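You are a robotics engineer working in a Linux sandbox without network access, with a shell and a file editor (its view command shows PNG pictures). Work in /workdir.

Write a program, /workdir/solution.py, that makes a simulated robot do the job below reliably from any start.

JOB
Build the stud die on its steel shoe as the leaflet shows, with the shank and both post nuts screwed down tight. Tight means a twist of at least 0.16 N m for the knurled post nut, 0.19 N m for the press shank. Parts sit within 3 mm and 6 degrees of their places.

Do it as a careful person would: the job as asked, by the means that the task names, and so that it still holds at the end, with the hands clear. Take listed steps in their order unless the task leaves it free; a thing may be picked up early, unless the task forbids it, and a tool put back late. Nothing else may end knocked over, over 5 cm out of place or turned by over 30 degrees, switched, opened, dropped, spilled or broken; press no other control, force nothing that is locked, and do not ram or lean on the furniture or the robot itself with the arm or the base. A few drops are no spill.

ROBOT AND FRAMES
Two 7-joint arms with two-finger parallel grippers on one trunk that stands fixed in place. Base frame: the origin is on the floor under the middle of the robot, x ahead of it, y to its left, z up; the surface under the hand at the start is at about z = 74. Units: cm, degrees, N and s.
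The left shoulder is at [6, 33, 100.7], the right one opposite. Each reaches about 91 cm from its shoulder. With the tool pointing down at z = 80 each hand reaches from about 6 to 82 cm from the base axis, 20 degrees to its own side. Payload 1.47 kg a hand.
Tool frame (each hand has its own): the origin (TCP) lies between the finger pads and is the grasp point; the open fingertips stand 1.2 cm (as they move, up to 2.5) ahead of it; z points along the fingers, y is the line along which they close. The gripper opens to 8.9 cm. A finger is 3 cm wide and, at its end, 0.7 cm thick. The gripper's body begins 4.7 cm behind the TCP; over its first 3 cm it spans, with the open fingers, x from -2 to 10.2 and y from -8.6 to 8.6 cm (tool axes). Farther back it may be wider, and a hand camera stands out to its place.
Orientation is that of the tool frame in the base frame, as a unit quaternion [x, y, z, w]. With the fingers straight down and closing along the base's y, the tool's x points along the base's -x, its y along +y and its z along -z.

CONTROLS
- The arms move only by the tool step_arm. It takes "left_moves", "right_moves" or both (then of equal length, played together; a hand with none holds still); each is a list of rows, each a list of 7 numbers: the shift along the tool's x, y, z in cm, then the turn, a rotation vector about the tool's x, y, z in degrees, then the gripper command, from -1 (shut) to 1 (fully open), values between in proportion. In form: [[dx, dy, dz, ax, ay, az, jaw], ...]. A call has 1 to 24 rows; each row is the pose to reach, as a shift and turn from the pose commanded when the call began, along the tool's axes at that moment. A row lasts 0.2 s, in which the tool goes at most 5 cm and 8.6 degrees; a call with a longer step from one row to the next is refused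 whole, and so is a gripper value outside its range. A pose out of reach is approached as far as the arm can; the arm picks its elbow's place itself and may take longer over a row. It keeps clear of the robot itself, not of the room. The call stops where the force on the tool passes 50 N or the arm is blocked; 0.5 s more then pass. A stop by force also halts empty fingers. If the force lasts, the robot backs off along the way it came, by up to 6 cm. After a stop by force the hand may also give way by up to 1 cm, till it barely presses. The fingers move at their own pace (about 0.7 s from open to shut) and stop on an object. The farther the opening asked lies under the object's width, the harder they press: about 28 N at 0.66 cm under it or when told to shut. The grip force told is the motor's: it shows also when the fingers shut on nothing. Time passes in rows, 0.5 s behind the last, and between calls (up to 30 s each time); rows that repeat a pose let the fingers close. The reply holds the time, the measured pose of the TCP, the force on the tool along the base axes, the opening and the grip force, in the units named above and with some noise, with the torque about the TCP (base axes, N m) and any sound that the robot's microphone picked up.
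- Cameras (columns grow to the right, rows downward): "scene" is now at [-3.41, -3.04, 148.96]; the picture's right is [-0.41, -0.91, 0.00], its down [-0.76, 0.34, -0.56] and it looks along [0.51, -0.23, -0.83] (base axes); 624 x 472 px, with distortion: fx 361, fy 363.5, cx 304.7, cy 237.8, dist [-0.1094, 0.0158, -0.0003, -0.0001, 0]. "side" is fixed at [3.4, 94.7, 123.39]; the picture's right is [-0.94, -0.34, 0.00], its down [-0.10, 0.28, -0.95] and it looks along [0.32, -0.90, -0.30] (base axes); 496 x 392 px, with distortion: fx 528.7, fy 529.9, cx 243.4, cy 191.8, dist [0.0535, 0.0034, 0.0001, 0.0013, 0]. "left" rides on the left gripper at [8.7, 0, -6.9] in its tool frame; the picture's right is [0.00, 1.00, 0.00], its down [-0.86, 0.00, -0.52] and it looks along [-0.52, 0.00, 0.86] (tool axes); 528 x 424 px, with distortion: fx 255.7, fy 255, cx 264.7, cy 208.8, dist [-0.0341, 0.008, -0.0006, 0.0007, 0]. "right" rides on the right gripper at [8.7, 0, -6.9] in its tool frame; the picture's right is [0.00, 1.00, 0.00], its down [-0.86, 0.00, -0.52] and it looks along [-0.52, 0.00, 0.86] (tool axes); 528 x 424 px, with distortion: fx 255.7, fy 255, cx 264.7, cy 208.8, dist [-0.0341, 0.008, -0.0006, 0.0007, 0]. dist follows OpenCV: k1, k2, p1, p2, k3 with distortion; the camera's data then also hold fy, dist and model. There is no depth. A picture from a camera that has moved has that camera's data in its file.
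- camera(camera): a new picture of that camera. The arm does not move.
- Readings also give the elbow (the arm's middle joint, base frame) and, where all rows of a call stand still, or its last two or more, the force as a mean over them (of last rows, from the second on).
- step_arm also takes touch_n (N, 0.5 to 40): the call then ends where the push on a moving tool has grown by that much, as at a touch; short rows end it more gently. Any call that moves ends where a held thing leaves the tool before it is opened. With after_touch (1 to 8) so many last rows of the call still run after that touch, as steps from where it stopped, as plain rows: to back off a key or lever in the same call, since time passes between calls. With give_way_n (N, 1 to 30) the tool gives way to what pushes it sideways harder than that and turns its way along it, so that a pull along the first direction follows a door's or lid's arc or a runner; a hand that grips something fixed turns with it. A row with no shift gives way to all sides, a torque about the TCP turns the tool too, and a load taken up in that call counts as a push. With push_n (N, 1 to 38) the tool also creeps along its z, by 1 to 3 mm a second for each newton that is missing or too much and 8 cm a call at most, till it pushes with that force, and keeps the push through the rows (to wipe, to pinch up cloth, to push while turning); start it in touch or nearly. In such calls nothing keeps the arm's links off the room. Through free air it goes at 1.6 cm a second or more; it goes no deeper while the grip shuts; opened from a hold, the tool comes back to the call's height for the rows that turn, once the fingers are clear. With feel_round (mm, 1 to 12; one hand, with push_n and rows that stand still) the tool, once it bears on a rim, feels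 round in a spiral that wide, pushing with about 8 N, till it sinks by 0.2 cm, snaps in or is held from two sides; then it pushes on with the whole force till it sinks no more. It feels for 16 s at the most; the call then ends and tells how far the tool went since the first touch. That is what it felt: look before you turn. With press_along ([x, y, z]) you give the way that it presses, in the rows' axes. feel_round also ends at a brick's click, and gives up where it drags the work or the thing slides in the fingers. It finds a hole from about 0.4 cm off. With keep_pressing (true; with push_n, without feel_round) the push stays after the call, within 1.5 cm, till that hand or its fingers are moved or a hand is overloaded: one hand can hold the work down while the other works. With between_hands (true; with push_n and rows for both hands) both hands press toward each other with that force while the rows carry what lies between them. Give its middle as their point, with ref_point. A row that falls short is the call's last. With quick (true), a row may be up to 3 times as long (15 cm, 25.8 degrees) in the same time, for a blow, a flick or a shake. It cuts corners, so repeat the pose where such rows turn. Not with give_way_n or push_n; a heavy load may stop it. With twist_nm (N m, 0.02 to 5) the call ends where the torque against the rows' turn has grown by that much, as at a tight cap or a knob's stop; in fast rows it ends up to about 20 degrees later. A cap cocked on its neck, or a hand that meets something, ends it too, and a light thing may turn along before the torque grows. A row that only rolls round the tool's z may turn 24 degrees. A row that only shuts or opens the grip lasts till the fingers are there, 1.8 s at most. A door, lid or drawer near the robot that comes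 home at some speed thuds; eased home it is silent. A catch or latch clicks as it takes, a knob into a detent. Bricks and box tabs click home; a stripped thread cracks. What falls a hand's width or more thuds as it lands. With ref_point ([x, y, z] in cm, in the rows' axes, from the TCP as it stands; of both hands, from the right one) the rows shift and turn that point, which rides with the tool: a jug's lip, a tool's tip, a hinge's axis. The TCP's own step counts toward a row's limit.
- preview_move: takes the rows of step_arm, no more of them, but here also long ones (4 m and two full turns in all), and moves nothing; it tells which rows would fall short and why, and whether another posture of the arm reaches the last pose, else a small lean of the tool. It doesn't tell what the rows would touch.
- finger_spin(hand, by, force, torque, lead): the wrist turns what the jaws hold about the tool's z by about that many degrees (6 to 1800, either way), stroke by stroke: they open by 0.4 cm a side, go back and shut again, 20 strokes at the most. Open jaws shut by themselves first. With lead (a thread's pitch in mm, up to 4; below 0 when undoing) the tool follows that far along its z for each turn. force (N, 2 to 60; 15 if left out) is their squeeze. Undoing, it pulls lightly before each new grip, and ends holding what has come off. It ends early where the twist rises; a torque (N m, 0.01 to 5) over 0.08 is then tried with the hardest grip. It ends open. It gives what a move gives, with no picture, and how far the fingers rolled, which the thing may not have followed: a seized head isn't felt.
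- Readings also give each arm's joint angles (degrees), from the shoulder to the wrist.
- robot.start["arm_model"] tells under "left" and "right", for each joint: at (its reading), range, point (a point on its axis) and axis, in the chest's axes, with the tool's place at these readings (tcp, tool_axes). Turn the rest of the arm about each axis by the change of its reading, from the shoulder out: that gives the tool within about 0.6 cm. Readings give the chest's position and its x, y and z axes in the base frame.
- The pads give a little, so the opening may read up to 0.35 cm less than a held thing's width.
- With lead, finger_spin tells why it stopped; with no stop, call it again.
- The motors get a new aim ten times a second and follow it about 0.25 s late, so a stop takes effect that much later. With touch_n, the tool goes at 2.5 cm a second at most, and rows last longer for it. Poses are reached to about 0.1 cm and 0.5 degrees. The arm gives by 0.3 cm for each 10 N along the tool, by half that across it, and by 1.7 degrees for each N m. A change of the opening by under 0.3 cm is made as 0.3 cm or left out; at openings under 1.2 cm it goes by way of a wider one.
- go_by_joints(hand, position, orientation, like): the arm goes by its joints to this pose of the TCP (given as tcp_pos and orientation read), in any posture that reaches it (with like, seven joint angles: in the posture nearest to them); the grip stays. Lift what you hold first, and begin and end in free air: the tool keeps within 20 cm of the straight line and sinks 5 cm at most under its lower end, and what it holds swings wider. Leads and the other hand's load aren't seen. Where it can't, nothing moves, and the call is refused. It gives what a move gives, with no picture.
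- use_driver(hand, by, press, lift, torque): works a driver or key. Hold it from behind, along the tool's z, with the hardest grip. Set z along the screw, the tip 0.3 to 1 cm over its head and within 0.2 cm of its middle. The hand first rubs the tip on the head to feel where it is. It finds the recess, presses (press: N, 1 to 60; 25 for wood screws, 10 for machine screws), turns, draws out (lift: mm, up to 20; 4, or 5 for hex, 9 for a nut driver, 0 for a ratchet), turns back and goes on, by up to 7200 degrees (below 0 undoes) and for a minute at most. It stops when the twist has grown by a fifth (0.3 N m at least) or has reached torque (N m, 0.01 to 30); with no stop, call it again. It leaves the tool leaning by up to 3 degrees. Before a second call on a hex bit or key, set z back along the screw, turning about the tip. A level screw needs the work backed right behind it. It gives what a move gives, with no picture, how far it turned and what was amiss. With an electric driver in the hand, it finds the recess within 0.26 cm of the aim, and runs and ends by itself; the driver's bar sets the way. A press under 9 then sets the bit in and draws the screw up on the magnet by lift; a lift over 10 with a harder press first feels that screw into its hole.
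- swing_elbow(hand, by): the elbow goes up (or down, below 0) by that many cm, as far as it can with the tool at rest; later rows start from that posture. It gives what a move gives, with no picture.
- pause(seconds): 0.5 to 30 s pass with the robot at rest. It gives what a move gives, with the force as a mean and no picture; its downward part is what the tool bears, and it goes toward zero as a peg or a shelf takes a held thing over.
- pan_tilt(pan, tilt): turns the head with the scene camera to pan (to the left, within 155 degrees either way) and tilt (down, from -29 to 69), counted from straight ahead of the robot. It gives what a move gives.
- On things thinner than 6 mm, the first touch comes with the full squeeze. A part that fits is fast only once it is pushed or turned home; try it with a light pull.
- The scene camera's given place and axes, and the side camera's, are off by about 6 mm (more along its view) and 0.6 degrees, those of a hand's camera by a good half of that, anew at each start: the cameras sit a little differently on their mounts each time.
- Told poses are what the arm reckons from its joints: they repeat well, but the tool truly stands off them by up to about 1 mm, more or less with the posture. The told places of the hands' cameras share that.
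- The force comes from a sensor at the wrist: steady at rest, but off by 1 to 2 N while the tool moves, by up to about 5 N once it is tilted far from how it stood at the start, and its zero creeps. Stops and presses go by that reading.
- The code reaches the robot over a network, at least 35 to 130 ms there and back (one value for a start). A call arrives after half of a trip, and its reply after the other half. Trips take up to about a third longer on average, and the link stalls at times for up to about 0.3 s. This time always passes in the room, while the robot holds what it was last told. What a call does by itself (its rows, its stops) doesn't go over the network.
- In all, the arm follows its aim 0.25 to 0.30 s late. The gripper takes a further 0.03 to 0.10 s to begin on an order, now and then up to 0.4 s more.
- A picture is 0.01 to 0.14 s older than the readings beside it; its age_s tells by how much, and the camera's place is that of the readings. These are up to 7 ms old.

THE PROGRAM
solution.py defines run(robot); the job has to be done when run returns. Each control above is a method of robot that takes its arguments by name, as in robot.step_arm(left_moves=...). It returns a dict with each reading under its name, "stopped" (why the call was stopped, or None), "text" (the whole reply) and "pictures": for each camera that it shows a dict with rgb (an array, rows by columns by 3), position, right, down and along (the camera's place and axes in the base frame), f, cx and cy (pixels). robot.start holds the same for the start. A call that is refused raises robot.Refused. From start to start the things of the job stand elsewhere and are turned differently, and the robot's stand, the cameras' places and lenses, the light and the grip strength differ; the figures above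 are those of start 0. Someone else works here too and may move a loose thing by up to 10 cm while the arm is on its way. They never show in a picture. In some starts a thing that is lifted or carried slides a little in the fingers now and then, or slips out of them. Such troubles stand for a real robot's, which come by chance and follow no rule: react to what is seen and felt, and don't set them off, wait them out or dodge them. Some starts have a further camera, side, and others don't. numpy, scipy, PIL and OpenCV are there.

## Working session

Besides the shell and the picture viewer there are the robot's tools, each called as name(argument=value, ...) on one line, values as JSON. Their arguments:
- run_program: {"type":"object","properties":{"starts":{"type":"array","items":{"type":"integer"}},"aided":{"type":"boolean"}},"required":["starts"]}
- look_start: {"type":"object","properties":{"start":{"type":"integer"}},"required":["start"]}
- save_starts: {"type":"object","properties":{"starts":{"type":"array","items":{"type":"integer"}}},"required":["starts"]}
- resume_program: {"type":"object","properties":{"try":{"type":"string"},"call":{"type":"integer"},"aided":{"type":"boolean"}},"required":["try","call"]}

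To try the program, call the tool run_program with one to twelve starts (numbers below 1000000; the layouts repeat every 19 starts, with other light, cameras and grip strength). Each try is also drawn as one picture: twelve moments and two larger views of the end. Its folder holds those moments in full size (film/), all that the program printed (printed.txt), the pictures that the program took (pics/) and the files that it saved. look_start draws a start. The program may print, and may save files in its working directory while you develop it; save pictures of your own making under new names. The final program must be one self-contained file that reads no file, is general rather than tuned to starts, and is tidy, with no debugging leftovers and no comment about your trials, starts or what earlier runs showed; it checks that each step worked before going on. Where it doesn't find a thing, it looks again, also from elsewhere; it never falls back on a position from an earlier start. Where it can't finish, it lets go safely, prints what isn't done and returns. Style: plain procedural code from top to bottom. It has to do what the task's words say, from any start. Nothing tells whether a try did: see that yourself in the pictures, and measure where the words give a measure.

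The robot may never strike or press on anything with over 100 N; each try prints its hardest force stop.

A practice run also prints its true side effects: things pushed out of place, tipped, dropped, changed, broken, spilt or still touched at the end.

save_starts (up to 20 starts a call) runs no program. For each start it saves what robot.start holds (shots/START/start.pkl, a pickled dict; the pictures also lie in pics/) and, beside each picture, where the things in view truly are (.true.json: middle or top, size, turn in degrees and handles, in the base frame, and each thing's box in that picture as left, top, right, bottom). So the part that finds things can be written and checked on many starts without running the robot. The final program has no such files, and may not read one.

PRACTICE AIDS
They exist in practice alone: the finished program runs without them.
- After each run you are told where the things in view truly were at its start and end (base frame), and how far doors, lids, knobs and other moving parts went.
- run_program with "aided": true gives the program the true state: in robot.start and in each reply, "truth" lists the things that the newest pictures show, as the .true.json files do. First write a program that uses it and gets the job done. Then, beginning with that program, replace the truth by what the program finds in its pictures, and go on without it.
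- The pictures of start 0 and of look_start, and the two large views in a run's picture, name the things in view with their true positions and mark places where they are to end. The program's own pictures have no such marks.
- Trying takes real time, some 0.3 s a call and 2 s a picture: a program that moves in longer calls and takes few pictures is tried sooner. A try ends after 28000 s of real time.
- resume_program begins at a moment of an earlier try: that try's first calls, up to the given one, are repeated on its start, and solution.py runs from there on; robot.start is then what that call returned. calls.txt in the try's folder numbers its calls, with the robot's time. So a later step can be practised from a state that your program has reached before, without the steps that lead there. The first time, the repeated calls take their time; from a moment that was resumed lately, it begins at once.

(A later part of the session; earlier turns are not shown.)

run_program(starts=[20,21,22,23,24,25,26,27])

```text
start 20: the program ran to its end; ended at 83 s after 45 calls; force stops 0; side effects: none; picture: runs/011_start20/film.png
truly, at the start (base frame, cm): bronze pilot middle [63.1, 15.2, 75.6], turned -65.0 degrees; nest pin middle [52.0, 17.0, 76.0], turned -90.0 degrees; nest pin middle [52.0, 13.0, 76.0], turned -90.0 degrees; nest pin middle [52.0, 9.0, 76.0], turned -90.0 degrees; nest pin middle [52.0, 5.0, 76.0], turned -90.0 degrees; punch plate middle [35.4, -20.5, 76.1], turned -85.0 degrees; keeper plate middle [47.4, -48.2, 74.5], turned -21.0 degrees; anvil middle [41.8, 1.2, 75.3], turned -174.0 degrees; stop collar middle [51.7, -3.3, 75.3], turned 128.0 degrees; die spring middle [62.3, -26.7, 76.2], turned -145.0 degrees;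 punch middle [56.0, 17.0, 76.7], turned -90.0 degrees; headed dowel middle [56.0, 9.0, 76.4], turned -90.0 degrees; anvil middle [60.9, -8.6, 75.3], turned -68.0 degrees; stop collar middle [37.1, 15.4, 75.3], turned -129.0 degrees; die spring middle [40.9, -37.7, 76.2], turned -34.0 degrees; punch middle [56.0, 13.0, 76.7], turned -90.0 degrees
truly, at the end (base frame, cm): bronze pilot middle [63.1, 15.2, 75.6], turned -65.0 degrees; nest pin middle [52.0, 17.0, 76.0], turned -90.0 degrees; nest pin middle [52.0, 13.0, 76.0], turned -90.0 degrees; nest pin middle [52.0, 9.0, 76.0], turned -90.0 degrees; nest pin middle [52.0, 5.0, 76.0], turned -90.0 degrees; punch plate middle [35.4, -20.5, 76.1], turned -85.0 degrees; keeper plate middle [47.4, -48.2, 74.5], turned -21.0 degrees; anvil middle [41.8, 1.2, 75.3], turned -174.0 degrees; stop collar middle [51.7, -3.3, 75.3], turned 128.0 degrees; die spring middle [62.3, -26.7, 76.2], turned -145.0 degrees; punch middle [56.0, 17.0, 76.7], turned -90.0 degrees; headed dowel middle [56.0, 9.0, 76.4], turned -90.0 degrees; anvil middle [60.9, -8.6, 75.3], turned -68.0 degrees; stop collar middle [37.1, 15.4, 75.3], turned -129.0 degrees; die spring middle [40.9, -37.7, 76.2], turned -34.0 degrees; punch middle [56.0, 13.0, 76.7], turned -90.0 degrees
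shoe namespace(score=0.9119827747344971, yaw=90.0, position=array([ 50.6, -19.6,  74. ]))
[-52.2, -33.2, 9.1, 127.9, 5.2, 85.2, -5.7]
[7.2, -41.5, -30.6, 127.7, -19.5, 89.4, 21.8]

start 21: the program ran to its end; ended at 77 s after 45 calls; force stops 0; side effects: none; picture: runs/011_start21/film.png
truly, at the start (base frame, cm): bronze pilot middle [40.8, -16.3, 75.6], turned 68.0 degrees; nest pin middle [57.0, 7.0, 76.0], turned -90.0 degrees; nest pin middle [57.0, 3.0, 76.0], turned -90.0 degrees; nest pin middle [57.0, -1.0, 76.0], turned -90.0 degrees; nest pin middle [57.0, -5.0, 76.0], turned -90.0 degrees; punch plate middle [42.2, -37.2, 76.1], turned -83.0 degrees; keeper plate middle [57.8, -72.7, 74.5], turned -7.0 degrees; anvil middle [48.4, 0.1, 75.3], turned -110.0 degrees; stop collar middle [68.2, -7.2, 75.3], turned 10.0 degrees; die spring middle [58.2, -49.5, 76.2], turned -81.0 degrees; punch middle [61.0, 7.0, 76.7], turned -90.0 degrees; headed dowel middle [61.0, -1.0, 76.4], turned -90.0 degrees; anvil middle [65.3, 13.4, 75.3], turned -77.0 degrees; stop collar middle [41.1, -1.0, 75.3], turned -115.0 degrees; die spring middle [35.3, -55.9, 76.2], turned -133.0 degrees; punch middle [61.0, 3.0, 76.7], turned -90.0 degrees
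truly, at the end (base frame, cm): bronze pilot middle [40.8, -16.3, 75.6], turned 68.0 degrees; nest pin middle [57.0, 7.0, 76.0], turned -90.0 degrees; nest pin middle [57.0, 3.0, 76.0], turned -90.0 degrees; nest pin middle [57.0, -1.0, 76.0], turned -90.0 degrees; nest pin middle [57.0, -5.0, 76.0], turned -90.0 degrees; punch plate middle [42.2, -37.2, 76.1], turned -83.0 degrees; keeper plate middle [57.8, -72.7, 74.5], turned -7.0 degrees; anvil middle [48.4, 0.1, 75.3], turned -110.0 degrees; stop collar middle [68.2, -7.2, 75.3], turned 10.0 degrees; die spring middle [58.2, -49.5, 76.2], turned -81.0 degrees; punch middle [61.0, 7.0, 76.7], turned -90.0 degrees; headed dowel middle [61.0, -1.0, 76.4], turned -90.0 degrees; anvil middle [65.3, 13.4, 75.3], turned -77.0 degrees; stop collar middle [41.1, -1.0, 75.3], turned -115.0 degrees; die spring middle [35.3, -55.9, 76.2], turned -133.0 degrees; punch middle [61.0, 3.0, 76.7], turned -90.0 degrees
shoe namespace(score=0.9045413732528687, yaw=90.0, position=array([ 55.4, -29.6,  74. ]))
[-61.8, -19.0, 8.9, 117.1, 2.9, 81.9, -2.9]
[-2.8, -37.9, -24.5, 128.0, -14.7, 87.6, 16.4]

start 22: the program ran to its end; ended at 79 s after 45 calls; force stops 0; side effects: none; picture: runs/011_start22/film.png
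truly, at the start (base frame, cm): bronze pilot middle [43.1, 22.7, 75.6], turned 148.0 degrees; nest pin middle [57.0, 17.0, 76.0], turned -90.0 degrees; nest pin middle [57.0, 13.0, 76.0], turned -90.0 degrees; nest pin middle [57.0, 9.0, 76.0], turned -90.0 degrees; nest pin middle [57.0, 5.0, 76.0], turned -90.0 degrees; punch plate middle [41.4, -10.6, 76.1], turned -78.0 degrees; keeper plate middle [44.9, -64.5, 74.5], turned -95.0 degrees; anvil middle [67.7, 22.0, 75.3], turned -156.0 degrees; stop collar middle [73.6, 12.4, 75.3], turned 71.0 degrees; die spring middle [44.9, -43.4, 76.2], turned 85.0 degrees; punch middle [61.0, 17.0, 76.7], turned -90.0 degrees; headed dowel middle [61.0, 9.0, 76.4], turned -90.0 degrees; anvil middle [75.0, 4.6, 75.3], turned -11.0 degrees; stop collar middle [62.5, -10.4, 75.3], turned -42.0 degrees; die spring middle [38.9, -47.1, 76.2], turned 159.0 degrees; punch middle [61.0, 13.0, 76.7], turned -90.0 degrees
truly, at the end (base frame, cm): bronze pilot middle [43.1, 22.7, 75.6], turned 148.0 degrees; nest pin middle [57.0, 17.0, 76.0], turned -90.0 degrees; nest pin middle [57.0, 13.0, 76.0], turned -90.0 degrees; nest pin middle [57.0, 9.0, 76.0], turned -90.0 degrees; nest pin middle [57.0, 5.0, 76.0], turned -90.0 degrees; punch plate middle [41.4, -10.6, 76.1], turned -78.0 degrees; keeper plate middle [44.9, -64.5, 74.5], turned -95.0 degrees; anvil middle [67.7, 22.0, 75.3], turned -156.0 degrees; stop collar middle [73.6, 12.4, 75.3], turned 71.0 degrees; die spring middle [44.9, -43.4, 76.2], turned 85.0 degrees; punch middle [61.0, 17.0, 76.7], turned -90.0 degrees; headed dowel middle [61.0, 9.0, 76.4], turned -90.0 degrees; anvil middle [75.0, 4.6, 75.3], turned -11.0 degrees; stop collar middle [62.5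, -10.4, 75.3], turned -42.0 degrees; die spring middle [38.9, -47.1, 76.2], turned 159.0 degrees; punch middle [61.0, 13.0, 76.7], turned -90.0 degrees
shoe namespace(score=0.9059240818023682, yaw=90.0, position=array([ 55.8, -20. ,  74. ]))
[-61.7, -34.1, 15.7, 127.8, 8.7, 85.2, -9.2]
[2.6, -39.9, -27.7, 128.0, -17.5, 88.4, 19.6]

start 23: the program ran to its end; ended at 75 s after 45 calls; force stops 0; side effects: none; picture: runs/011_start23/film.png
truly, at the start (base frame, cm): bronze pilot middle [41.9, 0.9, 75.6], turned 147.0 degrees; nest pin middle [47.0, 22.0, 76.0], turned -90.0 degrees; nest pin middle [47.0, 18.0, 76.0], turned -90.0 degrees; nest pin middle [47.0, 14.0, 76.0], turned -90.0 degrees; nest pin middle [47.0, 10.0, 76.0], turned -90.0 degrees; punch plate middle [31.4, -15.2, 76.1], turned -83.0 degrees; keeper plate middle [56.3, -16.7, 74.5], turned -57.0 degrees; anvil middle [28.0, 13.5, 75.3], turned -151.0 degrees; stop collar middle [42.5, 29.2, 75.3], turned 173.0 degrees; die spring middle [54.0, -28.6, 76.2], turned 29.0 degrees; punch middle [51.0, 22.0, 76.7], turned -90.0 degrees; headed dowel middle [51.0, 14.0, 76.4], turned -90.0 degrees; anvil middle [31.1, 2.7, 75.3], turned -48.0 degrees; stop collar middle [33.8, 11.1, 75.3], turned -65.0 degrees; die spring middle [50.4, -52.2, 76.2], turned -113.0 degrees; punch middle [51.0, 18.0, 76.7], turned -90.0 degrees
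truly, at the end (base frame, cm): bronze pilot middle [41.9, 0.9, 75.6], turned 147.0 degrees; nest pin middle [47.0, 22.0, 76.0], turned -90.0 degrees; nest pin middle [47.0, 18.0, 76.0], turned -90.0 degrees; nest pin middle [47.0, 14.0, 76.0], turned -90.0 degrees; nest pin middle [47.0, 10.0, 76.0], turned -90.0 degrees; punch plate middle [31.4, -15.2, 76.1], turned -83.0 degrees; keeper plate middle [56.3, -16.7, 74.5], turned -57.0 degrees; anvil middle [28.0, 13.5, 75.3], turned -151.0 degrees; stop collar middle [42.5, 29.2, 75.3], turned 173.0 degrees; die spring middle [54.0, -28.6, 76.2], turned 29.0 degrees; punch middle [51.0, 22.0, 76.7], turned -90.0 degrees; headed dowel middle [51.0, 14.0, 76.4], turned -90.0 degrees; anvil middle [31.1, 2.7, 75.3], turned -48.0 degrees; stop collar middle [33.8, 11.1, 75.3], turned -65.0 degrees; die spring middle [50.4, -52.2, 76.2], turned -113.0 degrees; punch middle [51.0, 18.0, 76.7], turned -90.0 degrees
shoe namespace(score=0.8556538820266724, yaw=90.0, position=array([ 44.8, -14.6,  74. ]))
[-43.0, -39.4, 7.8, 131.9, 4.9, 86.9, -5.8]
[14.6, -44.4, -34.4, 127.4, -23.3, 91.4, 26.2]

start 24: the program ran to its end; ended at 76 s after 45 calls; force stops 0; side effects: none; picture: runs/011_start24/film.png
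truly, at the start (base frame, cm): bronze pilot middle [41.0, -0.7, 75.6], turned -90.0 degrees; nest pin middle [57.0, 22.0, 76.0], turned -90.0 degrees; nest pin middle [57.0, 18.0, 76.0], turned -90.0 degrees; nest pin middle [57.0, 14.0, 76.0], turned -90.0 degrees; nest pin middle [57.0, 10.0, 76.0], turned -90.0 degrees; punch plate middle [43.7, -19.8, 76.1], turned -91.0 degrees; keeper plate middle [46.2, -55.7, 74.5], turned 69.0 degrees; anvil middle [60.4, 2.2, 75.3], turned -161.0 degrees; stop collar middle [52.8, 3.5, 75.3], turned -154.0 degrees; die spring middle [47.7, -40.7, 76.2], turned 106.0 degrees; punch middle [61.0, 22.0, 76.7], turned -90.0 degrees; headed dowel middle [61.0, 14.0, 76.4], turned -90.0 degrees; anvil middle [65.4, -11.6, 75.3], turned -75.0 degrees; stop collar middle [80.3, 16.5, 75.3], turned 78.0 degrees; die spring middle [57.1, -47.8, 76.2], turned 115.0 degrees; punch middle [61.0, 18.0, 76.7], turned -90.0 degrees
truly, at the end (base frame, cm): bronze pilot middle [41.0, -0.7, 75.6], turned -90.0 degrees; nest pin middle [57.0, 22.0, 76.0], turned -90.0 degrees; nest pin middle [57.0, 18.0, 76.0], turned -90.0 degrees; nest pin middle [57.0, 14.0, 76.0], turned -90.0 degrees; nest pin middle [57.0, 10.0, 76.0], turned -90.0 degrees; punch plate middle [43.7, -19.8, 76.1], turned -91.0 degrees; keeper plate middle [46.2, -55.7, 74.5], turned 69.0 degrees; anvil middle [60.4, 2.2, 75.3], turned -161.0 degrees; stop collar middle [52.8, 3.5, 75.3], turned -154.0 degrees; die spring middle [47.7, -40.7, 76.2], turned 106.0 degrees; punch middle [61.0, 22.0, 76.7], turned -90.0 degrees; headed dowel middle [61.0, 14.0, 76.4], turned -90.0 degrees; anvil middle [65.4, -11.6, 75.3], turned -75.0 degrees; stop collar middle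 [80.3, 16.5, 75.3], turned 78.0 degrees; die spring middle [57.1, -47.8, 76.2], turned 115.0 degrees; punch middle [61.0, 18.0, 76.7], turned -90.0 degrees
shoe namespace(score=0.9079186916351318, yaw=90.0, position=array([ 55.2, -15.2,  74. ]))
[-60.8, -41.1, 18.8, 131.1, 12.2, 88.3, -14.3]
[5.1, -40.4, -29.3, 127.7, -18.4, 89.1, 20.8]

start 25: the program ran to its end; ended at 77 s after 45 calls; force stops 0; side effects: none; picture: runs/011_start25/film.png
truly, at the start (base frame, cm): bronze pilot middle [64.1, -17.4, 75.6], turned 65.0 degrees; nest pin middle [57.0, 12.0, 76.0], turned -90.0 degrees; nest pin middle [57.0, 8.0, 76.0], turned -90.0 degrees; nest pin middle [57.0, 4.0, 76.0], turned -90.0 degrees; nest pin middle [57.0, 0.0, 76.0], turned -90.0 degrees; punch plate middle [43.4, -21.9, 76.1], turned -95.0 degrees; keeper plate middle [53.8, -62.7, 74.5], turned -158.0 degrees; anvil middle [55.2, -10.3, 75.3], turned 52.0 degrees; stop collar middle [45.8, 2.6, 75.3], turned -26.0 degrees; die spring middle [70.5, -48.9, 76.2], turned -168.0 degrees; punch middle [61.0, 12.0, 76.7], turned -90.0 degrees; headed dowel middle [61.0, 4.0, 76.4], turned -90.0 degrees; anvil middle [70.8, -11.1, 75.3], turned 99.0 degrees; stop collar middle [43.1, 12.1, 75.3], turned 146.0 degrees; die spring middle [66.3, -34.4, 76.2], turned -114.0 degrees; punch middle [61.0, 8.0, 76.7], turned -90.0 degrees
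truly, at the end (base frame, cm): bronze pilot middle [64.1, -17.4, 75.6], turned 65.0 degrees; nest pin middle [57.0, 12.0, 76.0], turned -90.0 degrees; nest pin middle [57.0, 8.0, 76.0], turned -90.0 degrees; nest pin middle [57.0, 4.0, 76.0], turned -90.0 degrees; nest pin middle [57.0, 0.0, 76.0], turned -90.0 degrees; punch plate middle [43.4, -21.9, 76.1], turned -95.0 degrees; keeper plate middle [53.8, -62.7, 74.5], turned -158.0 degrees; anvil middle [55.2, -10.3, 75.3], turned 52.0 degrees; stop collar middle [45.8, 2.6, 75.3], turned -26.0 degrees; die spring middle [70.5, -48.9, 76.2], turned -168.0 degrees; punch middle [61.0, 12.0, 76.7], turned -90.0 degrees; headed dowel middle [61.0, 4.0, 76.4], turned -90.0 degrees; anvil middle [70.8, -11.1, 75.3], turned 99.0 degrees; stop collar middle [43.1, 12.1, 75.3], turned 146.0 degrees; die spring middle [66.3, -34.4, 76.2], turned -114.0 degrees; punch middle [61.0, 8.0, 76.7], turned -90.0 degrees
shoe namespace(score=0.9157674312591553, yaw=90.0, position=array([ 55.2, -24.8,  74. ]))
[-59.1, -26.6, 10.2, 123.3, 4.6, 82.8, -4.6]
[0.3, -38.8, -26.7, 128.0, -16.0, 88.0, 17.9]

start 26: the program ran to its end; ended at 75 s after 45 calls; force stops 0; side effects: none; picture: runs/011_start26/film.png
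truly, at the start (base frame, cm): bronze pilot middle [40.2, 14.1, 75.6], turned -45.0 degrees; nest pin middle [52.0, 27.0, 76.0], turned -90.0 degrees; nest pin middle [52.0, 23.0, 76.0], turned -90.0 degrees; nest pin middle [52.0, 19.0, 76.0], turned -90.0 degrees; nest pin middle [52.0, 15.0, 76.0], turned -90.0 degrees; punch plate middle [34.9, -7.8, 76.1], turned -86.0 degrees; keeper plate middle [39.0, -34.5, 74.5], turned -13.0 degrees; anvil middle [42.3, 2.9, 75.3], turned 83.0 degrees; stop collar middle [35.3, 35.0, 75.3], turned -153.0 degrees; die spring middle [57.2, 5.3, 76.2], turned -148.0 degrees; punch middle [56.0, 27.0, 76.7], turned -90.0 degrees; headed dowel middle [56.0, 19.0, 76.4], turned -90.0 degrees; anvil middle [47.2, 9.4, 75.3], turned 9.0 degrees; stop collar middle [69.0, 20.0, 75.3], turned -150.0 degrees; die spring middle [56.8, -27.7, 76.2], turned -114.0 degrees; punch middle [56.0, 23.0, 76.7], turned -90.0 degrees
truly, at the end (base frame, cm): bronze pilot middle [40.2, 14.1, 75.6], turned -45.0 degrees; nest pin middle [52.0, 27.0, 76.0], turned -90.0 degrees; nest pin middle [52.0, 23.0, 76.0], turned -90.0 degrees; nest pin middle [52.0, 19.0, 76.0], turned -90.0 degrees; nest pin middle [52.0, 15.0, 76.0], turned -90.0 degrees; punch plate middle [34.9, -7.8, 76.1], turned -86.0 degrees; keeper plate middle [39.0, -34.5, 74.5], turned -13.0 degrees; anvil middle [42.3, 2.9, 75.3], turned 83.0 degrees; stop collar middle [35.3, 35.0, 75.3], turned -153.0 degrees; die spring middle [57.2, 5.3, 76.2], turned -148.0 degrees; punch middle [56.0, 27.0, 76.7], turned -90.0 degrees; headed dowel middle [56.0, 19.0, 76.4], turned -90.0 degrees; anvil middle [47.2, 9.4, 75.3], turned 9.0 degrees; stop collar middle [69.0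, 20.0, 75.3], turned -150.0 degrees; die spring middle [56.8, -27.7, 76.2], turned -114.0 degrees; punch middle [56.0, 23.0, 76.7], turned -90.0 degrees
shoe namespace(score=0.9100293517112732, yaw=90.0, position=array([50.4, -9.8, 74. ]))
[-50.9, -46.4, 18.0, 133.9, 12.8, 90.7, -15.5]
[12.1, -43.4, -33.0, 127.5, -22.2, 90.8, 24.7]

start 27: the program ran to its end; ended at 78 s after 45 calls; force stops 0; side effects: none; picture: runs/011_start27/film.png
truly, at the start (base frame, cm): bronze pilot middle [39.3, 0.4, 75.6], turned 106.0 degrees; nest pin middle [47.0, 7.0, 76.0], turned -90.0 degrees; nest pin middle [47.0, 3.0, 76.0], turned -90.0 degrees; nest pin middle [47.0, -1.0, 76.0], turned -90.0 degrees; nest pin middle [47.0, -5.0, 76.0], turned -90.0 degrees; punch plate middle [34.2, -37.6, 76.1], turned -82.0 degrees; keeper plate middle [41.9, -63.5, 74.5], turned 163.0 degrees; anvil middle [29.1, -23.7, 75.3], turned 180.0 degrees; stop collar middle [62.0, -9.5, 75.3], turned -130.0 degrees; die spring middle [61.1, -39.9, 76.2], turned -3.0 degrees; punch middle [51.0, 7.0, 76.7], turned -90.0 degrees; headed dowel middle [51.0, -1.0, 76.4], turned -90.0 degrees; anvil middle [41.0, 9.0, 75.3], turned -119.0 degrees; stop collar middle [33.4, -13.8, 75.3], turned -25.0 degrees; die spring middle [31.0, -52.5, 76.2], turned 54.0 degrees; punch middle [51.0, 3.0, 76.7], turned -90.0 degrees
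truly, at the end (base frame, cm): bronze pilot middle [39.3, 0.4, 75.6], turned 106.0 degrees; nest pin middle [47.0, 7.0, 76.0], turned -90.0 degrees; nest pin middle [47.0, 3.0, 76.0], turned -90.0 degrees; nest pin middle [47.0, -1.0, 76.0], turned -90.0 degrees; nest pin middle [47.0, -5.0, 76.0], turned -90.0 degrees; punch plate middle [34.2, -37.6, 76.1], turned -82.0 degrees; keeper plate middle [41.9, -63.5, 74.5], turned 163.0 degrees; anvil middle [29.1, -23.7, 75.3], turned 180.0 degrees; stop collar middle [62.0, -9.5, 75.3], turned -130.0 degrees; die spring middle [61.1, -39.9, 76.2], turned -3.0 degrees; punch middle [51.0, 7.0, 76.7], turned -90.0 degrees; headed dowel middle [51.0, -1.0, 76.4], turned -90.0 degrees; anvil middle [41.0, 9.0, 75.3], turned -119.0 degrees; stop collar middle [33.4, -13.8, 75.3], turned -25.0 degrees; die spring middle [31.0, -52.5, 76.2], turned 54.0 degrees; punch middle [51.0, 3.0, 76.7], turned -90.0 degrees
shoe namespace(score=0.8881299495697021, yaw=90.0, position=array([ 45.2, -29.2,  74. ]))
[-45.0, -19.5, -4.4, 117.9, -1.8, 81.7, 1.7]
[5.7, -40.5, -29.6, 127.6, -18.9, 89.3, 21.0]
```

run_program(starts=[29,31,32,33,34,35,36,37])

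```text
start 29: the program ran to its end; ended at 78 s after 45 calls; force stops 0; side effects: none; picture: runs/012_start29/film.png
truly, at the start (base frame, cm): bronze pilot middle [61.4, 22.1, 75.6], turned -79.0 degrees; nest pin middle [52.0, 12.0, 76.0], turned -90.0 degrees; nest pin middle [52.0, 8.0, 76.0], turned -90.0 degrees; nest pin middle [52.0, 4.0, 76.0], turned -90.0 degrees; nest pin middle [52.0, 0.0, 76.0], turned -90.0 degrees; punch plate middle [37.0, -25.7, 76.1], turned -87.0 degrees; keeper plate middle [37.2, -51.0, 74.5], turned -64.0 degrees; anvil middle [44.1, 6.6, 75.3], turned 9.0 degrees; stop collar middle [46.4, -9.0, 75.3], turned 47.0 degrees; die spring middle [56.4, -57.6, 76.2], turned -161.0 degrees; punch middle [56.0, 12.0, 76.7], turned -90.0 degrees; headed dowel middle [56.0, 4.0, 76.4], turned -90.0 degrees; anvil middle [35.8, -8.4, 75.3], turned 53.0 degrees; stop collar middle [57.2, -18.9, 75.3], turned 114.0 degrees; die spring middle [63.1, -35.6, 76.2], turned 18.0 degrees; punch middle [56.0, 8.0, 76.7], turned -90.0 degrees
truly, at the end (base frame, cm): bronze pilot middle [61.4, 22.1, 75.6], turned -79.0 degrees; nest pin middle [52.0, 12.0, 76.0], turned -90.0 degrees; nest pin middle [52.0, 8.0, 76.0], turned -90.0 degrees; nest pin middle [52.0, 4.0, 76.0], turned -90.0 degrees; nest pin middle [52.0, 0.0, 76.0], turned -90.0 degrees; punch plate middle [37.0, -25.7, 76.1], turned -87.0 degrees; keeper plate middle [37.2, -51.0, 74.5], turned -64.0 degrees; anvil middle [44.1, 6.6, 75.3], turned 9.0 degrees; stop collar middle [46.4, -9.0, 75.3], turned 47.0 degrees; die spring middle [56.4, -57.6, 76.2], turned -161.0 degrees; punch middle [56.0, 12.0, 76.7], turned -90.0 degrees; headed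 dowel middle [56.0, 4.0, 76.4], turned -90.0 degrees; anvil middle [35.8, -8.4, 75.3], turned 53.0 degrees; stop collar middle [57.2, -18.9, 75.3], turned 114.0 degrees; die spring middle [63.1, -35.6, 76.2], turned 18.0 degrees; punch middle [56.0, 8.0, 76.7], turned -90.0 degrees
shoe namespace(score=0.911939263343811, yaw=90.0, position=array([ 50. , -25.2,  74. ]))
[-52.6, -25.4, 4.8, 122.7, 2.1, 82.6, -1.9]
[2.8, -39.3, -28.0, 127.7, -17.4, 88.5, 19.3]

start 31: the program ran to its end; ended at 78 s after 45 calls; force stops 0; side effects: none; picture: runs/012_start31/film.png
truly, at the start (base frame, cm): bronze pilot middle [65.4, -28.7, 75.6], turned 104.0 degrees; nest pin middle [57.0, 12.0, 76.0], turned -90.0 degrees; nest pin middle [57.0, 8.0, 76.0], turned -90.0 degrees; nest pin middle [57.0, 4.0, 76.0], turned -90.0 degrees; nest pin middle [57.0, 0.0, 76.0], turned -90.0 degrees; punch plate middle [43.9, -22.7, 76.1], turned -89.0 degrees; keeper plate middle [41.7, -43.6, 74.5], turned 113.0 degrees; anvil middle [66.0, -20.5, 75.3], turned -81.0 degrees; stop collar middle [41.0, -5.5, 75.3], turned -91.0 degrees; die spring middle [66.2, -38.9, 76.2], turned 165.0 degrees; punch middle [61.0, 12.0, 76.7], turned -90.0 degrees; headed dowel middle [61.0, 4.0, 76.4], turned -90.0 degrees; anvil middle [63.6, -9.8, 75.3], turned 24.0 degrees; stop collar middle [47.5, 7.2, 75.3], turned -81.0 degrees; die spring middle [58.1, -50.0, 76.2], turned -78.0 degrees; punch middle [61.0, 8.0, 76.7], turned -90.0 degrees
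truly, at the end (base frame, cm): bronze pilot middle [65.4, -28.7, 75.6], turned 104.0 degrees; nest pin middle [57.0, 12.0, 76.0], turned -90.0 degrees; nest pin middle [57.0, 8.0, 76.0], turned -90.0 degrees; nest pin middle [57.0, 4.0, 76.0], turned -90.0 degrees; nest pin middle [57.0, 0.0, 76.0], turned -90.0 degrees; punch plate middle [43.9, -22.7, 76.1], turned -89.0 degrees; keeper plate middle [41.7, -43.6, 74.5], turned 113.0 degrees; anvil middle [66.0, -20.5, 75.3], turned -81.0 degrees; stop collar middle [41.0, -5.5, 75.3], turned -91.0 degrees; die spring middle [66.2, -38.9, 76.2], turned 165.0 degrees; punch middle [61.0, 12.0, 76.7], turned -90.0 degrees; headed dowel middle [61.0, 4.0, 76.4], turned -90.0 degrees; anvil middle [63.6, -9.8, 75.3], turned 24.0 degrees; stop collar middle [47.5, 7.2, 75.3], turned -81.0 degrees; die spring middle [58.1, -50.0, 76.2], turned -78.0 degrees; punch middle [61.0, 8.0, 76.7], turned -90.0 degrees
shoe namespace(score=0.9099726676940918, yaw=90.0, position=array([ 55.2, -25.8,  74. ]))
[-59.4, -25.2, 9.6, 122.3, 4.1, 82.4, -4.3]
[-0.9, -38.8, -25.6, 128.2, -15.8, 87.6, 17.6]

start 32: the program ran to its end; ended at 79 s after 45 calls; force stops 0; side effects: none; picture: runs/012_start32/film.png
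truly, at the start (base frame, cm): bronze pilot middle [63.8, -18.8, 75.6], turned 94.0 degrees; nest pin middle [52.0, 12.0, 76.0], turned -90.0 degrees; nest pin middle [52.0, 8.0, 76.0], turned -90.0 degrees; nest pin middle [52.0, 4.0, 76.0], turned -90.0 degrees; nest pin middle [52.0, 0.0, 76.0], turned -90.0 degrees; punch plate middle [36.6, -27.2, 76.1], turned -94.0 degrees; keeper plate middle [57.5, -74.2, 74.5], turned 167.0 degrees; anvil middle [39.5, -4.6, 75.3], turned -34.0 degrees; stop collar middle [34.1, -0.5, 75.3], turned 0.0 degrees; die spring middle [60.7, -36.7, 76.2], turned 49.0 degrees; punch middle [56.0, 12.0, 76.7], turned -90.0 degrees; headed dowel middle [56.0, 4.0, 76.4], turned -90.0 degrees; anvil middle [44.3, 19.4, 75.3], turned -70.0 degrees; stop collar middle [62.0, -3.7, 75.3], turned -168.0 degrees; die spring middle [56.9, -51.2, 76.2], turned 83.0 degrees; punch middle [56.0, 8.0, 76.7], turned -90.0 degrees
truly, at the end (base frame, cm): bronze pilot middle [63.8, -18.8, 75.6], turned 94.0 degrees; nest pin middle [52.0, 12.0, 76.0], turned -90.0 degrees; nest pin middle [52.0, 8.0, 76.0], turned -90.0 degrees; nest pin middle [52.0, 4.0, 76.0], turned -90.0 degrees; nest pin middle [52.0, 0.0, 76.0], turned -90.0 degrees; punch plate middle [36.6, -27.2, 76.1], turned -94.0 degrees; keeper plate middle [57.5, -74.2, 74.5], turned 167.0 degrees; anvil middle [39.5, -4.6, 75.3], turned -34.0 degrees; stop collar middle [34.1, -0.5, 75.3], turned 0.0 degrees; die spring middle [60.7, -36.7, 76.2], turned 49.0 degrees; punch middle [56.0, 12.0, 76.7], turned -90.0 degrees; headed dowel middle [56.0, 4.0, 76.4], turned -90.0 degrees; anvil middle [44.3, 19.4, 75.3], turned -70.0 degrees; stop collar middle [62.0, -3.7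, 75.3], turned -168.0 degrees; die spring middle [56.9, -51.2, 76.2], turned 83.0 degrees; punch middle [56.0, 8.0, 76.7], turned -90.0 degrees
shoe namespace(score=0.891757607460022, yaw=90.0, position=array([ 50.2, -24.6,  74. ]))
[-52.4, -26.3, 5.0, 123.4, 2.5, 82.7, -2.6]
[5.1, -40.5, -29.6, 127.9, -18.3, 88.8, 20.5]

start 33: the program ran to its end; ended at 79 s after 45 calls; force stops 0; side effects: none; picture: runs/012_start33/film.png
truly, at the start (base frame, cm): bronze pilot middle [47.8, -13.0, 75.6], turned -120.0 degrees; nest pin middle [42.0, 12.0, 76.0], turned -90.0 degrees; nest pin middle [42.0, 8.0, 76.0], turned -90.0 degrees; nest pin middle [42.0, 4.0, 76.0], turned -90.0 degrees; nest pin middle [42.0, 0.0, 76.0], turned -90.0 degrees; punch plate middle [29.8, -21.8, 76.1], turned -102.0 degrees; keeper plate middle [51.6, -36.3, 74.5], turned -98.0 degrees; anvil middle [32.4, -2.7, 75.3], turned -114.0 degrees; stop collar middle [41.1, -9.1, 75.3], turned -110.0 degrees; die spring middle [57.6, -53.1, 76.2], turned 118.0 degrees; punch middle [46.0, 12.0, 76.7], turned -90.0 degrees; headed dowel middle [46.0, 4.0, 76.4], turned -90.0 degrees; anvil middle [39.0, 19.1, 75.3], turned -131.0 degrees; stop collar middle [28.8, 11.9, 75.3], turned 138.0 degrees; die spring middle [25.4, -49.1, 76.2], turned -113.0 degrees; punch middle [46.0, 8.0, 76.7], turned -90.0 degrees
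truly, at the end (base frame, cm): bronze pilot middle [47.8, -13.0, 75.6], turned -120.0 degrees; nest pin middle [42.0, 12.0, 76.0], turned -90.0 degrees; nest pin middle [42.0, 8.0, 76.0], turned -90.0 degrees; nest pin middle [42.0, 4.0, 76.0], turned -90.0 degrees; nest pin middle [42.0, 0.0, 76.0], turned -90.0 degrees; punch plate middle [29.8, -21.8, 76.1], turned -102.0 degrees; keeper plate middle [51.6, -36.3, 74.5], turned -98.0 degrees; anvil middle [32.4, -2.7, 75.3], turned -114.0 degrees; stop collar middle [41.1, -9.1, 75.3], turned -110.0 degrees; die spring middle [57.6, -53.1, 76.2], turned 118.0 degrees; punch middle [46.0, 12.0, 76.7], turned -90.0 degrees; headed dowel middle [46.0, 4.0, 76.4], turned -90.0 degrees; anvil middle [39.0, 19.1, 75.3], turned -131.0 degrees; stop collar middle [28.8, 11.9, 75.3], turned 138.0 degrees; die spring middle [25.4, -49.1, 76.2], turned -113.0 degrees; punch middle [46.0, 8.0, 76.7], turned -90.0 degrees
shoe namespace(score=0.8969239592552185, yaw=90.0, position=array([ 40.2, -25.2,  74. ]))
[-39.6, -25.5, -5.1, 123.0, -2.4, 82.3, 2.8]
[14.0, -43.6, -34.2, 127.2, -22.7, 91.2, 25.4]

start 34: the program ran to its end; ended at 75 s after 45 calls; force stops 0; side effects: none; picture: runs/012_start34/film.png
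truly, at the start (base frame, cm): bronze pilot middle [70.7, 17.0, 75.6], turned 32.0 degrees; nest pin middle [52.0, 22.0, 76.0], turned -90.0 degrees; nest pin middle [52.0, 18.0, 76.0], turned -90.0 degrees; nest pin middle [52.0, 14.0, 76.0], turned -90.0 degrees; nest pin middle [52.0, 10.0, 76.0], turned -90.0 degrees; punch plate middle [36.5, -10.6, 76.1], turned -86.0 degrees; keeper plate middle [66.7, -49.0, 74.5], turned 29.0 degrees; anvil middle [52.6, 3.6, 75.3], turned 21.0 degrees; stop collar middle [37.6, 4.8, 75.3], turned 117.0 degrees; die spring middle [58.5, -16.1, 76.2], turned -2.0 degrees; punch middle [56.0, 22.0, 76.7], turned -90.0 degrees; headed dowel middle [56.0, 14.0, 76.4], turned -90.0 degrees; anvil middle [63.2, 16.4, 75.3], turned -132.0 degrees; stop collar middle [57.0, -1.8, 75.3], turned -111.0 degrees; die spring middle [62.5, -23.0, 76.2], turned 96.0 degrees; punch middle [56.0, 18.0, 76.7], turned -90.0 degrees
truly, at the end (base frame, cm): bronze pilot middle [70.7, 17.0, 75.6], turned 32.0 degrees; nest pin middle [52.0, 22.0, 76.0], turned -90.0 degrees; nest pin middle [52.0, 18.0, 76.0], turned -90.0 degrees; nest pin middle [52.0, 14.0, 76.0], turned -90.0 degrees; nest pin middle [52.0, 10.0, 76.0], turned -90.0 degrees; punch plate middle [36.5, -10.6, 76.1], turned -86.0 degrees; keeper plate middle [66.7, -49.0, 74.5], turned 29.0 degrees; anvil middle [52.6, 3.6, 75.3], turned 21.0 degrees; stop collar middle [37.6, 4.8, 75.3], turned 117.0 degrees; die spring middle [58.5, -16.1, 76.2], turned -2.0 degrees; punch middle [56.0, 22.0, 76.7], turned -90.0 degrees; headed dowel middle [56.0, 14.0, 76.4], turned -90.0 degrees; anvil middle [63.2, 16.4, 75.3], turned -132.0 degrees; stop collar middle [57.0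, -1.8, 75.3], turned -111.0 degrees; die spring middle [62.5, -23.0, 76.2], turned 96.0 degrees; punch middle [56.0, 18.0, 76.7], turned -90.0 degrees
shoe namespace(score=0.9033026695251465, yaw=90.0, position=array([ 50., -15.,  74.]))
[-50.4, -39.3, 12.5, 131.3, 7.7, 87.3, -8.9]
[10.9, -42.5, -32.8, 127.4, -21.1, 90.2, 23.8]

start 35: the program ran to its end; ended at 76 s after 45 calls; force stops 0; side effects: none; picture: runs/012_start35/film.png
truly, at the start (base frame, cm): bronze pilot middle [72.8, 15.5, 75.6], turned 12.0 degrees; nest pin middle [52.0, 27.0, 76.0], turned -90.0 degrees; nest pin middle [52.0, 23.0, 76.0], turned -90.0 degrees; nest pin middle [52.0, 19.0, 76.0], turned -90.0 degrees; nest pin middle [52.0, 15.0, 76.0], turned -90.0 degrees; punch plate middle [38.8, -14.3, 76.1], turned -91.0 degrees; keeper plate middle [43.2, -39.9, 74.5], turned 10.0 degrees; anvil middle [37.8, 26.8, 75.3], turned 101.0 degrees; stop collar middle [38.4, 19.4, 75.3], turned -164.0 degrees; die spring middle [54.3, -41.3, 76.2], turned 19.0 degrees; punch middle [56.0, 27.0, 76.7], turned -90.0 degrees; headed dowel middle [56.0, 19.0, 76.4], turned -90.0 degrees; anvil middle [43.3, 7.0, 75.3], turned 112.0 degrees; stop collar middle [54.9, 4.6, 75.3], turned -56.0 degrees; die spring middle [39.3, -32.1, 76.2], turned 84.0 degrees; punch middle [56.0, 23.0, 76.7], turned -90.0 degrees
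truly, at the end (base frame, cm): bronze pilot middle [72.8, 15.5, 75.6], turned 12.0 degrees; nest pin middle [52.0, 27.0, 76.0], turned -90.0 degrees; nest pin middle [52.0, 23.0, 76.0], turned -90.0 degrees; nest pin middle [52.0, 19.0, 76.0], turned -90.0 degrees; nest pin middle [52.0, 15.0, 76.0], turned -90.0 degrees; punch plate middle [38.8, -14.3, 76.1], turned -91.0 degrees; keeper plate middle [43.2, -39.9, 74.5], turned 10.0 degrees; anvil middle [37.8, 26.8, 75.3], turned 101.0 degrees; stop collar middle [38.4, 19.4, 75.3], turned -164.0 degrees; die spring middle [54.3, -41.3, 76.2], turned 19.0 degrees; punch middle [56.0, 27.0, 76.7], turned -90.0 degrees; headed dowel middle [56.0, 19.0, 76.4], turned -90.0 degrees; anvil middle [43.3, 7.0, 75.3], turned 112.0 degrees; stop collar middle [54.9, 4.6, 75.3], turned -56.0 degrees; die spring middle [39.3, -32.1, 76.2], turned 84.0 degrees; punch middle [56.0, 23.0, 76.7], turned -90.0 degrees
shoe namespace(score=0.9136080741882324, yaw=90.0, position=array([ 50., -10.,  74.]))
[-50.5, -46.0, 17.1, 134.0, 12.5, 90.5, -15.4]
[13.0, -43.9, -33.6, 127.4, -22.5, 91.0, 25.2]

start 36: the program ran to its end; ended at 77 s after 45 calls; force stops 0; side effects: none; picture: runs/012_start36/film.png
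truly, at the start (base frame, cm): bronze pilot middle [45.8, 3.5, 75.6], turned -163.0 degrees; nest pin middle [62.0, 27.0, 76.0], turned -90.0 degrees; nest pin middle [62.0, 23.0, 76.0], turned -90.0 degrees; nest pin middle [62.0, 19.0, 76.0], turned -90.0 degrees; nest pin middle [62.0, 15.0, 76.0], turned -90.0 degrees; punch plate middle [46.4, -15.9, 76.1], turned -85.0 degrees; keeper plate middle [65.5, -45.4, 74.5], turned -162.0 degrees; anvil middle [49.6, 34.9, 75.3], turned 88.0 degrees; stop collar middle [49.2, 24.5, 75.3], turned 155.0 degrees; die spring middle [50.8, -47.5, 76.2], turned 128.0 degrees; punch middle [66.0, 27.0, 76.7], turned -90.0 degrees; headed dowel middle [66.0, 19.0, 76.4], turned -90.0 degrees; anvil middle [60.3, 33.1, 75.3], turned -162.0 degrees; stop collar middle [77.8, 13.2, 75.3], turned 98.0 degrees; die spring middle [49.3, -41.1, 76.2], turned -91.0 degrees; punch middle [66.0, 23.0, 76.7], turned -90.0 degrees
truly, at the end (base frame, cm): bronze pilot middle [45.8, 3.5, 75.6], turned -163.0 degrees; nest pin middle [62.0, 27.0, 76.0], turned -90.0 degrees; nest pin middle [62.0, 23.0, 76.0], turned -90.0 degrees; nest pin middle [62.0, 19.0, 76.0], turned -90.0 degrees; nest pin middle [62.0, 15.0, 76.0], turned -90.0 degrees; punch plate middle [46.4, -15.9, 76.1], turned -85.0 degrees; keeper plate middle [65.5, -45.4, 74.5], turned -162.0 degrees; anvil middle [49.6, 34.9, 75.3], turned 88.0 degrees; stop collar middle [49.2, 24.5, 75.3], turned 155.0 degrees; die spring middle [50.8, -47.5, 76.2], turned 128.0 degrees; punch middle [66.0, 27.0, 76.7], turned -90.0 degrees; headed dowel middle [66.0, 19.0, 76.4], turned -90.0 degrees; anvil middle [60.3, 33.1, 75.3], turned -162.0 degrees; stop collar middle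 [77.8, 13.2, 75.3], turned 98.0 degrees; die spring middle [49.3, -41.1, 76.2], turned -91.0 degrees; punch middle [66.0, 23.0, 76.7], turned -90.0 degrees
shoe namespace(score=0.8811994194984436, yaw=90.0, position=array([ 59.8, -10. ,  74. ]))
[-62.2, -48.5, 23.7, 133.2, 17.6, 92.9, -22.4]
[4.7, -40.5, -28.9, 127.9, -18.4, 88.9, 20.5]

start 37: the program ran to its end; ended at 79 s after 45 calls; force stops 0; side effects: none; picture: runs/012_start37/film.png
truly, at the start (base frame, cm): bronze pilot middle [51.9, -4.3, 75.6], turned -8.0 degrees; nest pin middle [52.0, 17.0, 76.0], turned -90.0 degrees; nest pin middle [52.0, 13.0, 76.0], turned -90.0 degrees; nest pin middle [52.0, 9.0, 76.0], turned -90.0 degrees; nest pin middle [52.0, 5.0, 76.0], turned -90.0 degrees; punch plate middle [37.9, -18.3, 76.1], turned -92.0 degrees; keeper plate middle [73.6, -43.4, 74.5], turned 51.0 degrees; anvil middle [34.5, 12.6, 75.3], turned 52.0 degrees; stop collar middle [43.0, -3.4, 75.3], turned -80.0 degrees; die spring middle [43.0, -37.2, 76.2], turned 57.0 degrees; punch middle [56.0, 17.0, 76.7], turned -90.0 degrees; headed dowel middle [56.0, 9.0, 76.4], turned -90.0 degrees; anvil middle [35.7, 23.5, 75.3], turned -67.0 degrees; stop collar middle [41.8, 5.1, 75.3], turned 154.0 degrees; die spring middle [64.7, -30.9, 76.2], turned -152.0 degrees; punch middle [56.0, 13.0, 76.7], turned -90.0 degrees
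truly, at the end (base frame, cm): bronze pilot middle [51.9, -4.3, 75.6], turned -8.0 degrees; nest pin middle [52.0, 17.0, 76.0], turned -90.0 degrees; nest pin middle [52.0, 13.0, 76.0], turned -90.0 degrees; nest pin middle [52.0, 9.0, 76.0], turned -90.0 degrees; nest pin middle [52.0, 5.0, 76.0], turned -90.0 degrees; punch plate middle [37.9, -18.3, 76.1], turned -92.0 degrees; keeper plate middle [73.6, -43.4, 74.5], turned 51.0 degrees; anvil middle [34.5, 12.6, 75.3], turned 52.0 degrees; stop collar middle [43.0, -3.4, 75.3], turned -80.0 degrees; die spring middle [43.0, -37.2, 76.2], turned 57.0 degrees; punch middle [56.0, 17.0, 76.7], turned -90.0 degrees; headed dowel middle [56.0, 9.0, 76.4], turned -90.0 degrees; anvil middle [35.7, 23.5, 75.3], turned -67.0 degrees; stop collar middle [41.8, 5.1, 75.3], turned 154.0 degrees; die spring middle [64.7, -30.9, 76.2], turned -152.0 degrees; punch middle [56.0, 13.0, 76.7], turned -90.0 degrees
shoe namespace(score=0.9095537662506104, yaw=90.0, position=array([ 50. , -20.2,  74. ]))
[-51.5, -32.9, 8.5, 127.9, 4.4, 84.4, -4.5]
[7.7, -41.5, -30.8, 127.8, -19.9, 89.3, 21.9]
```

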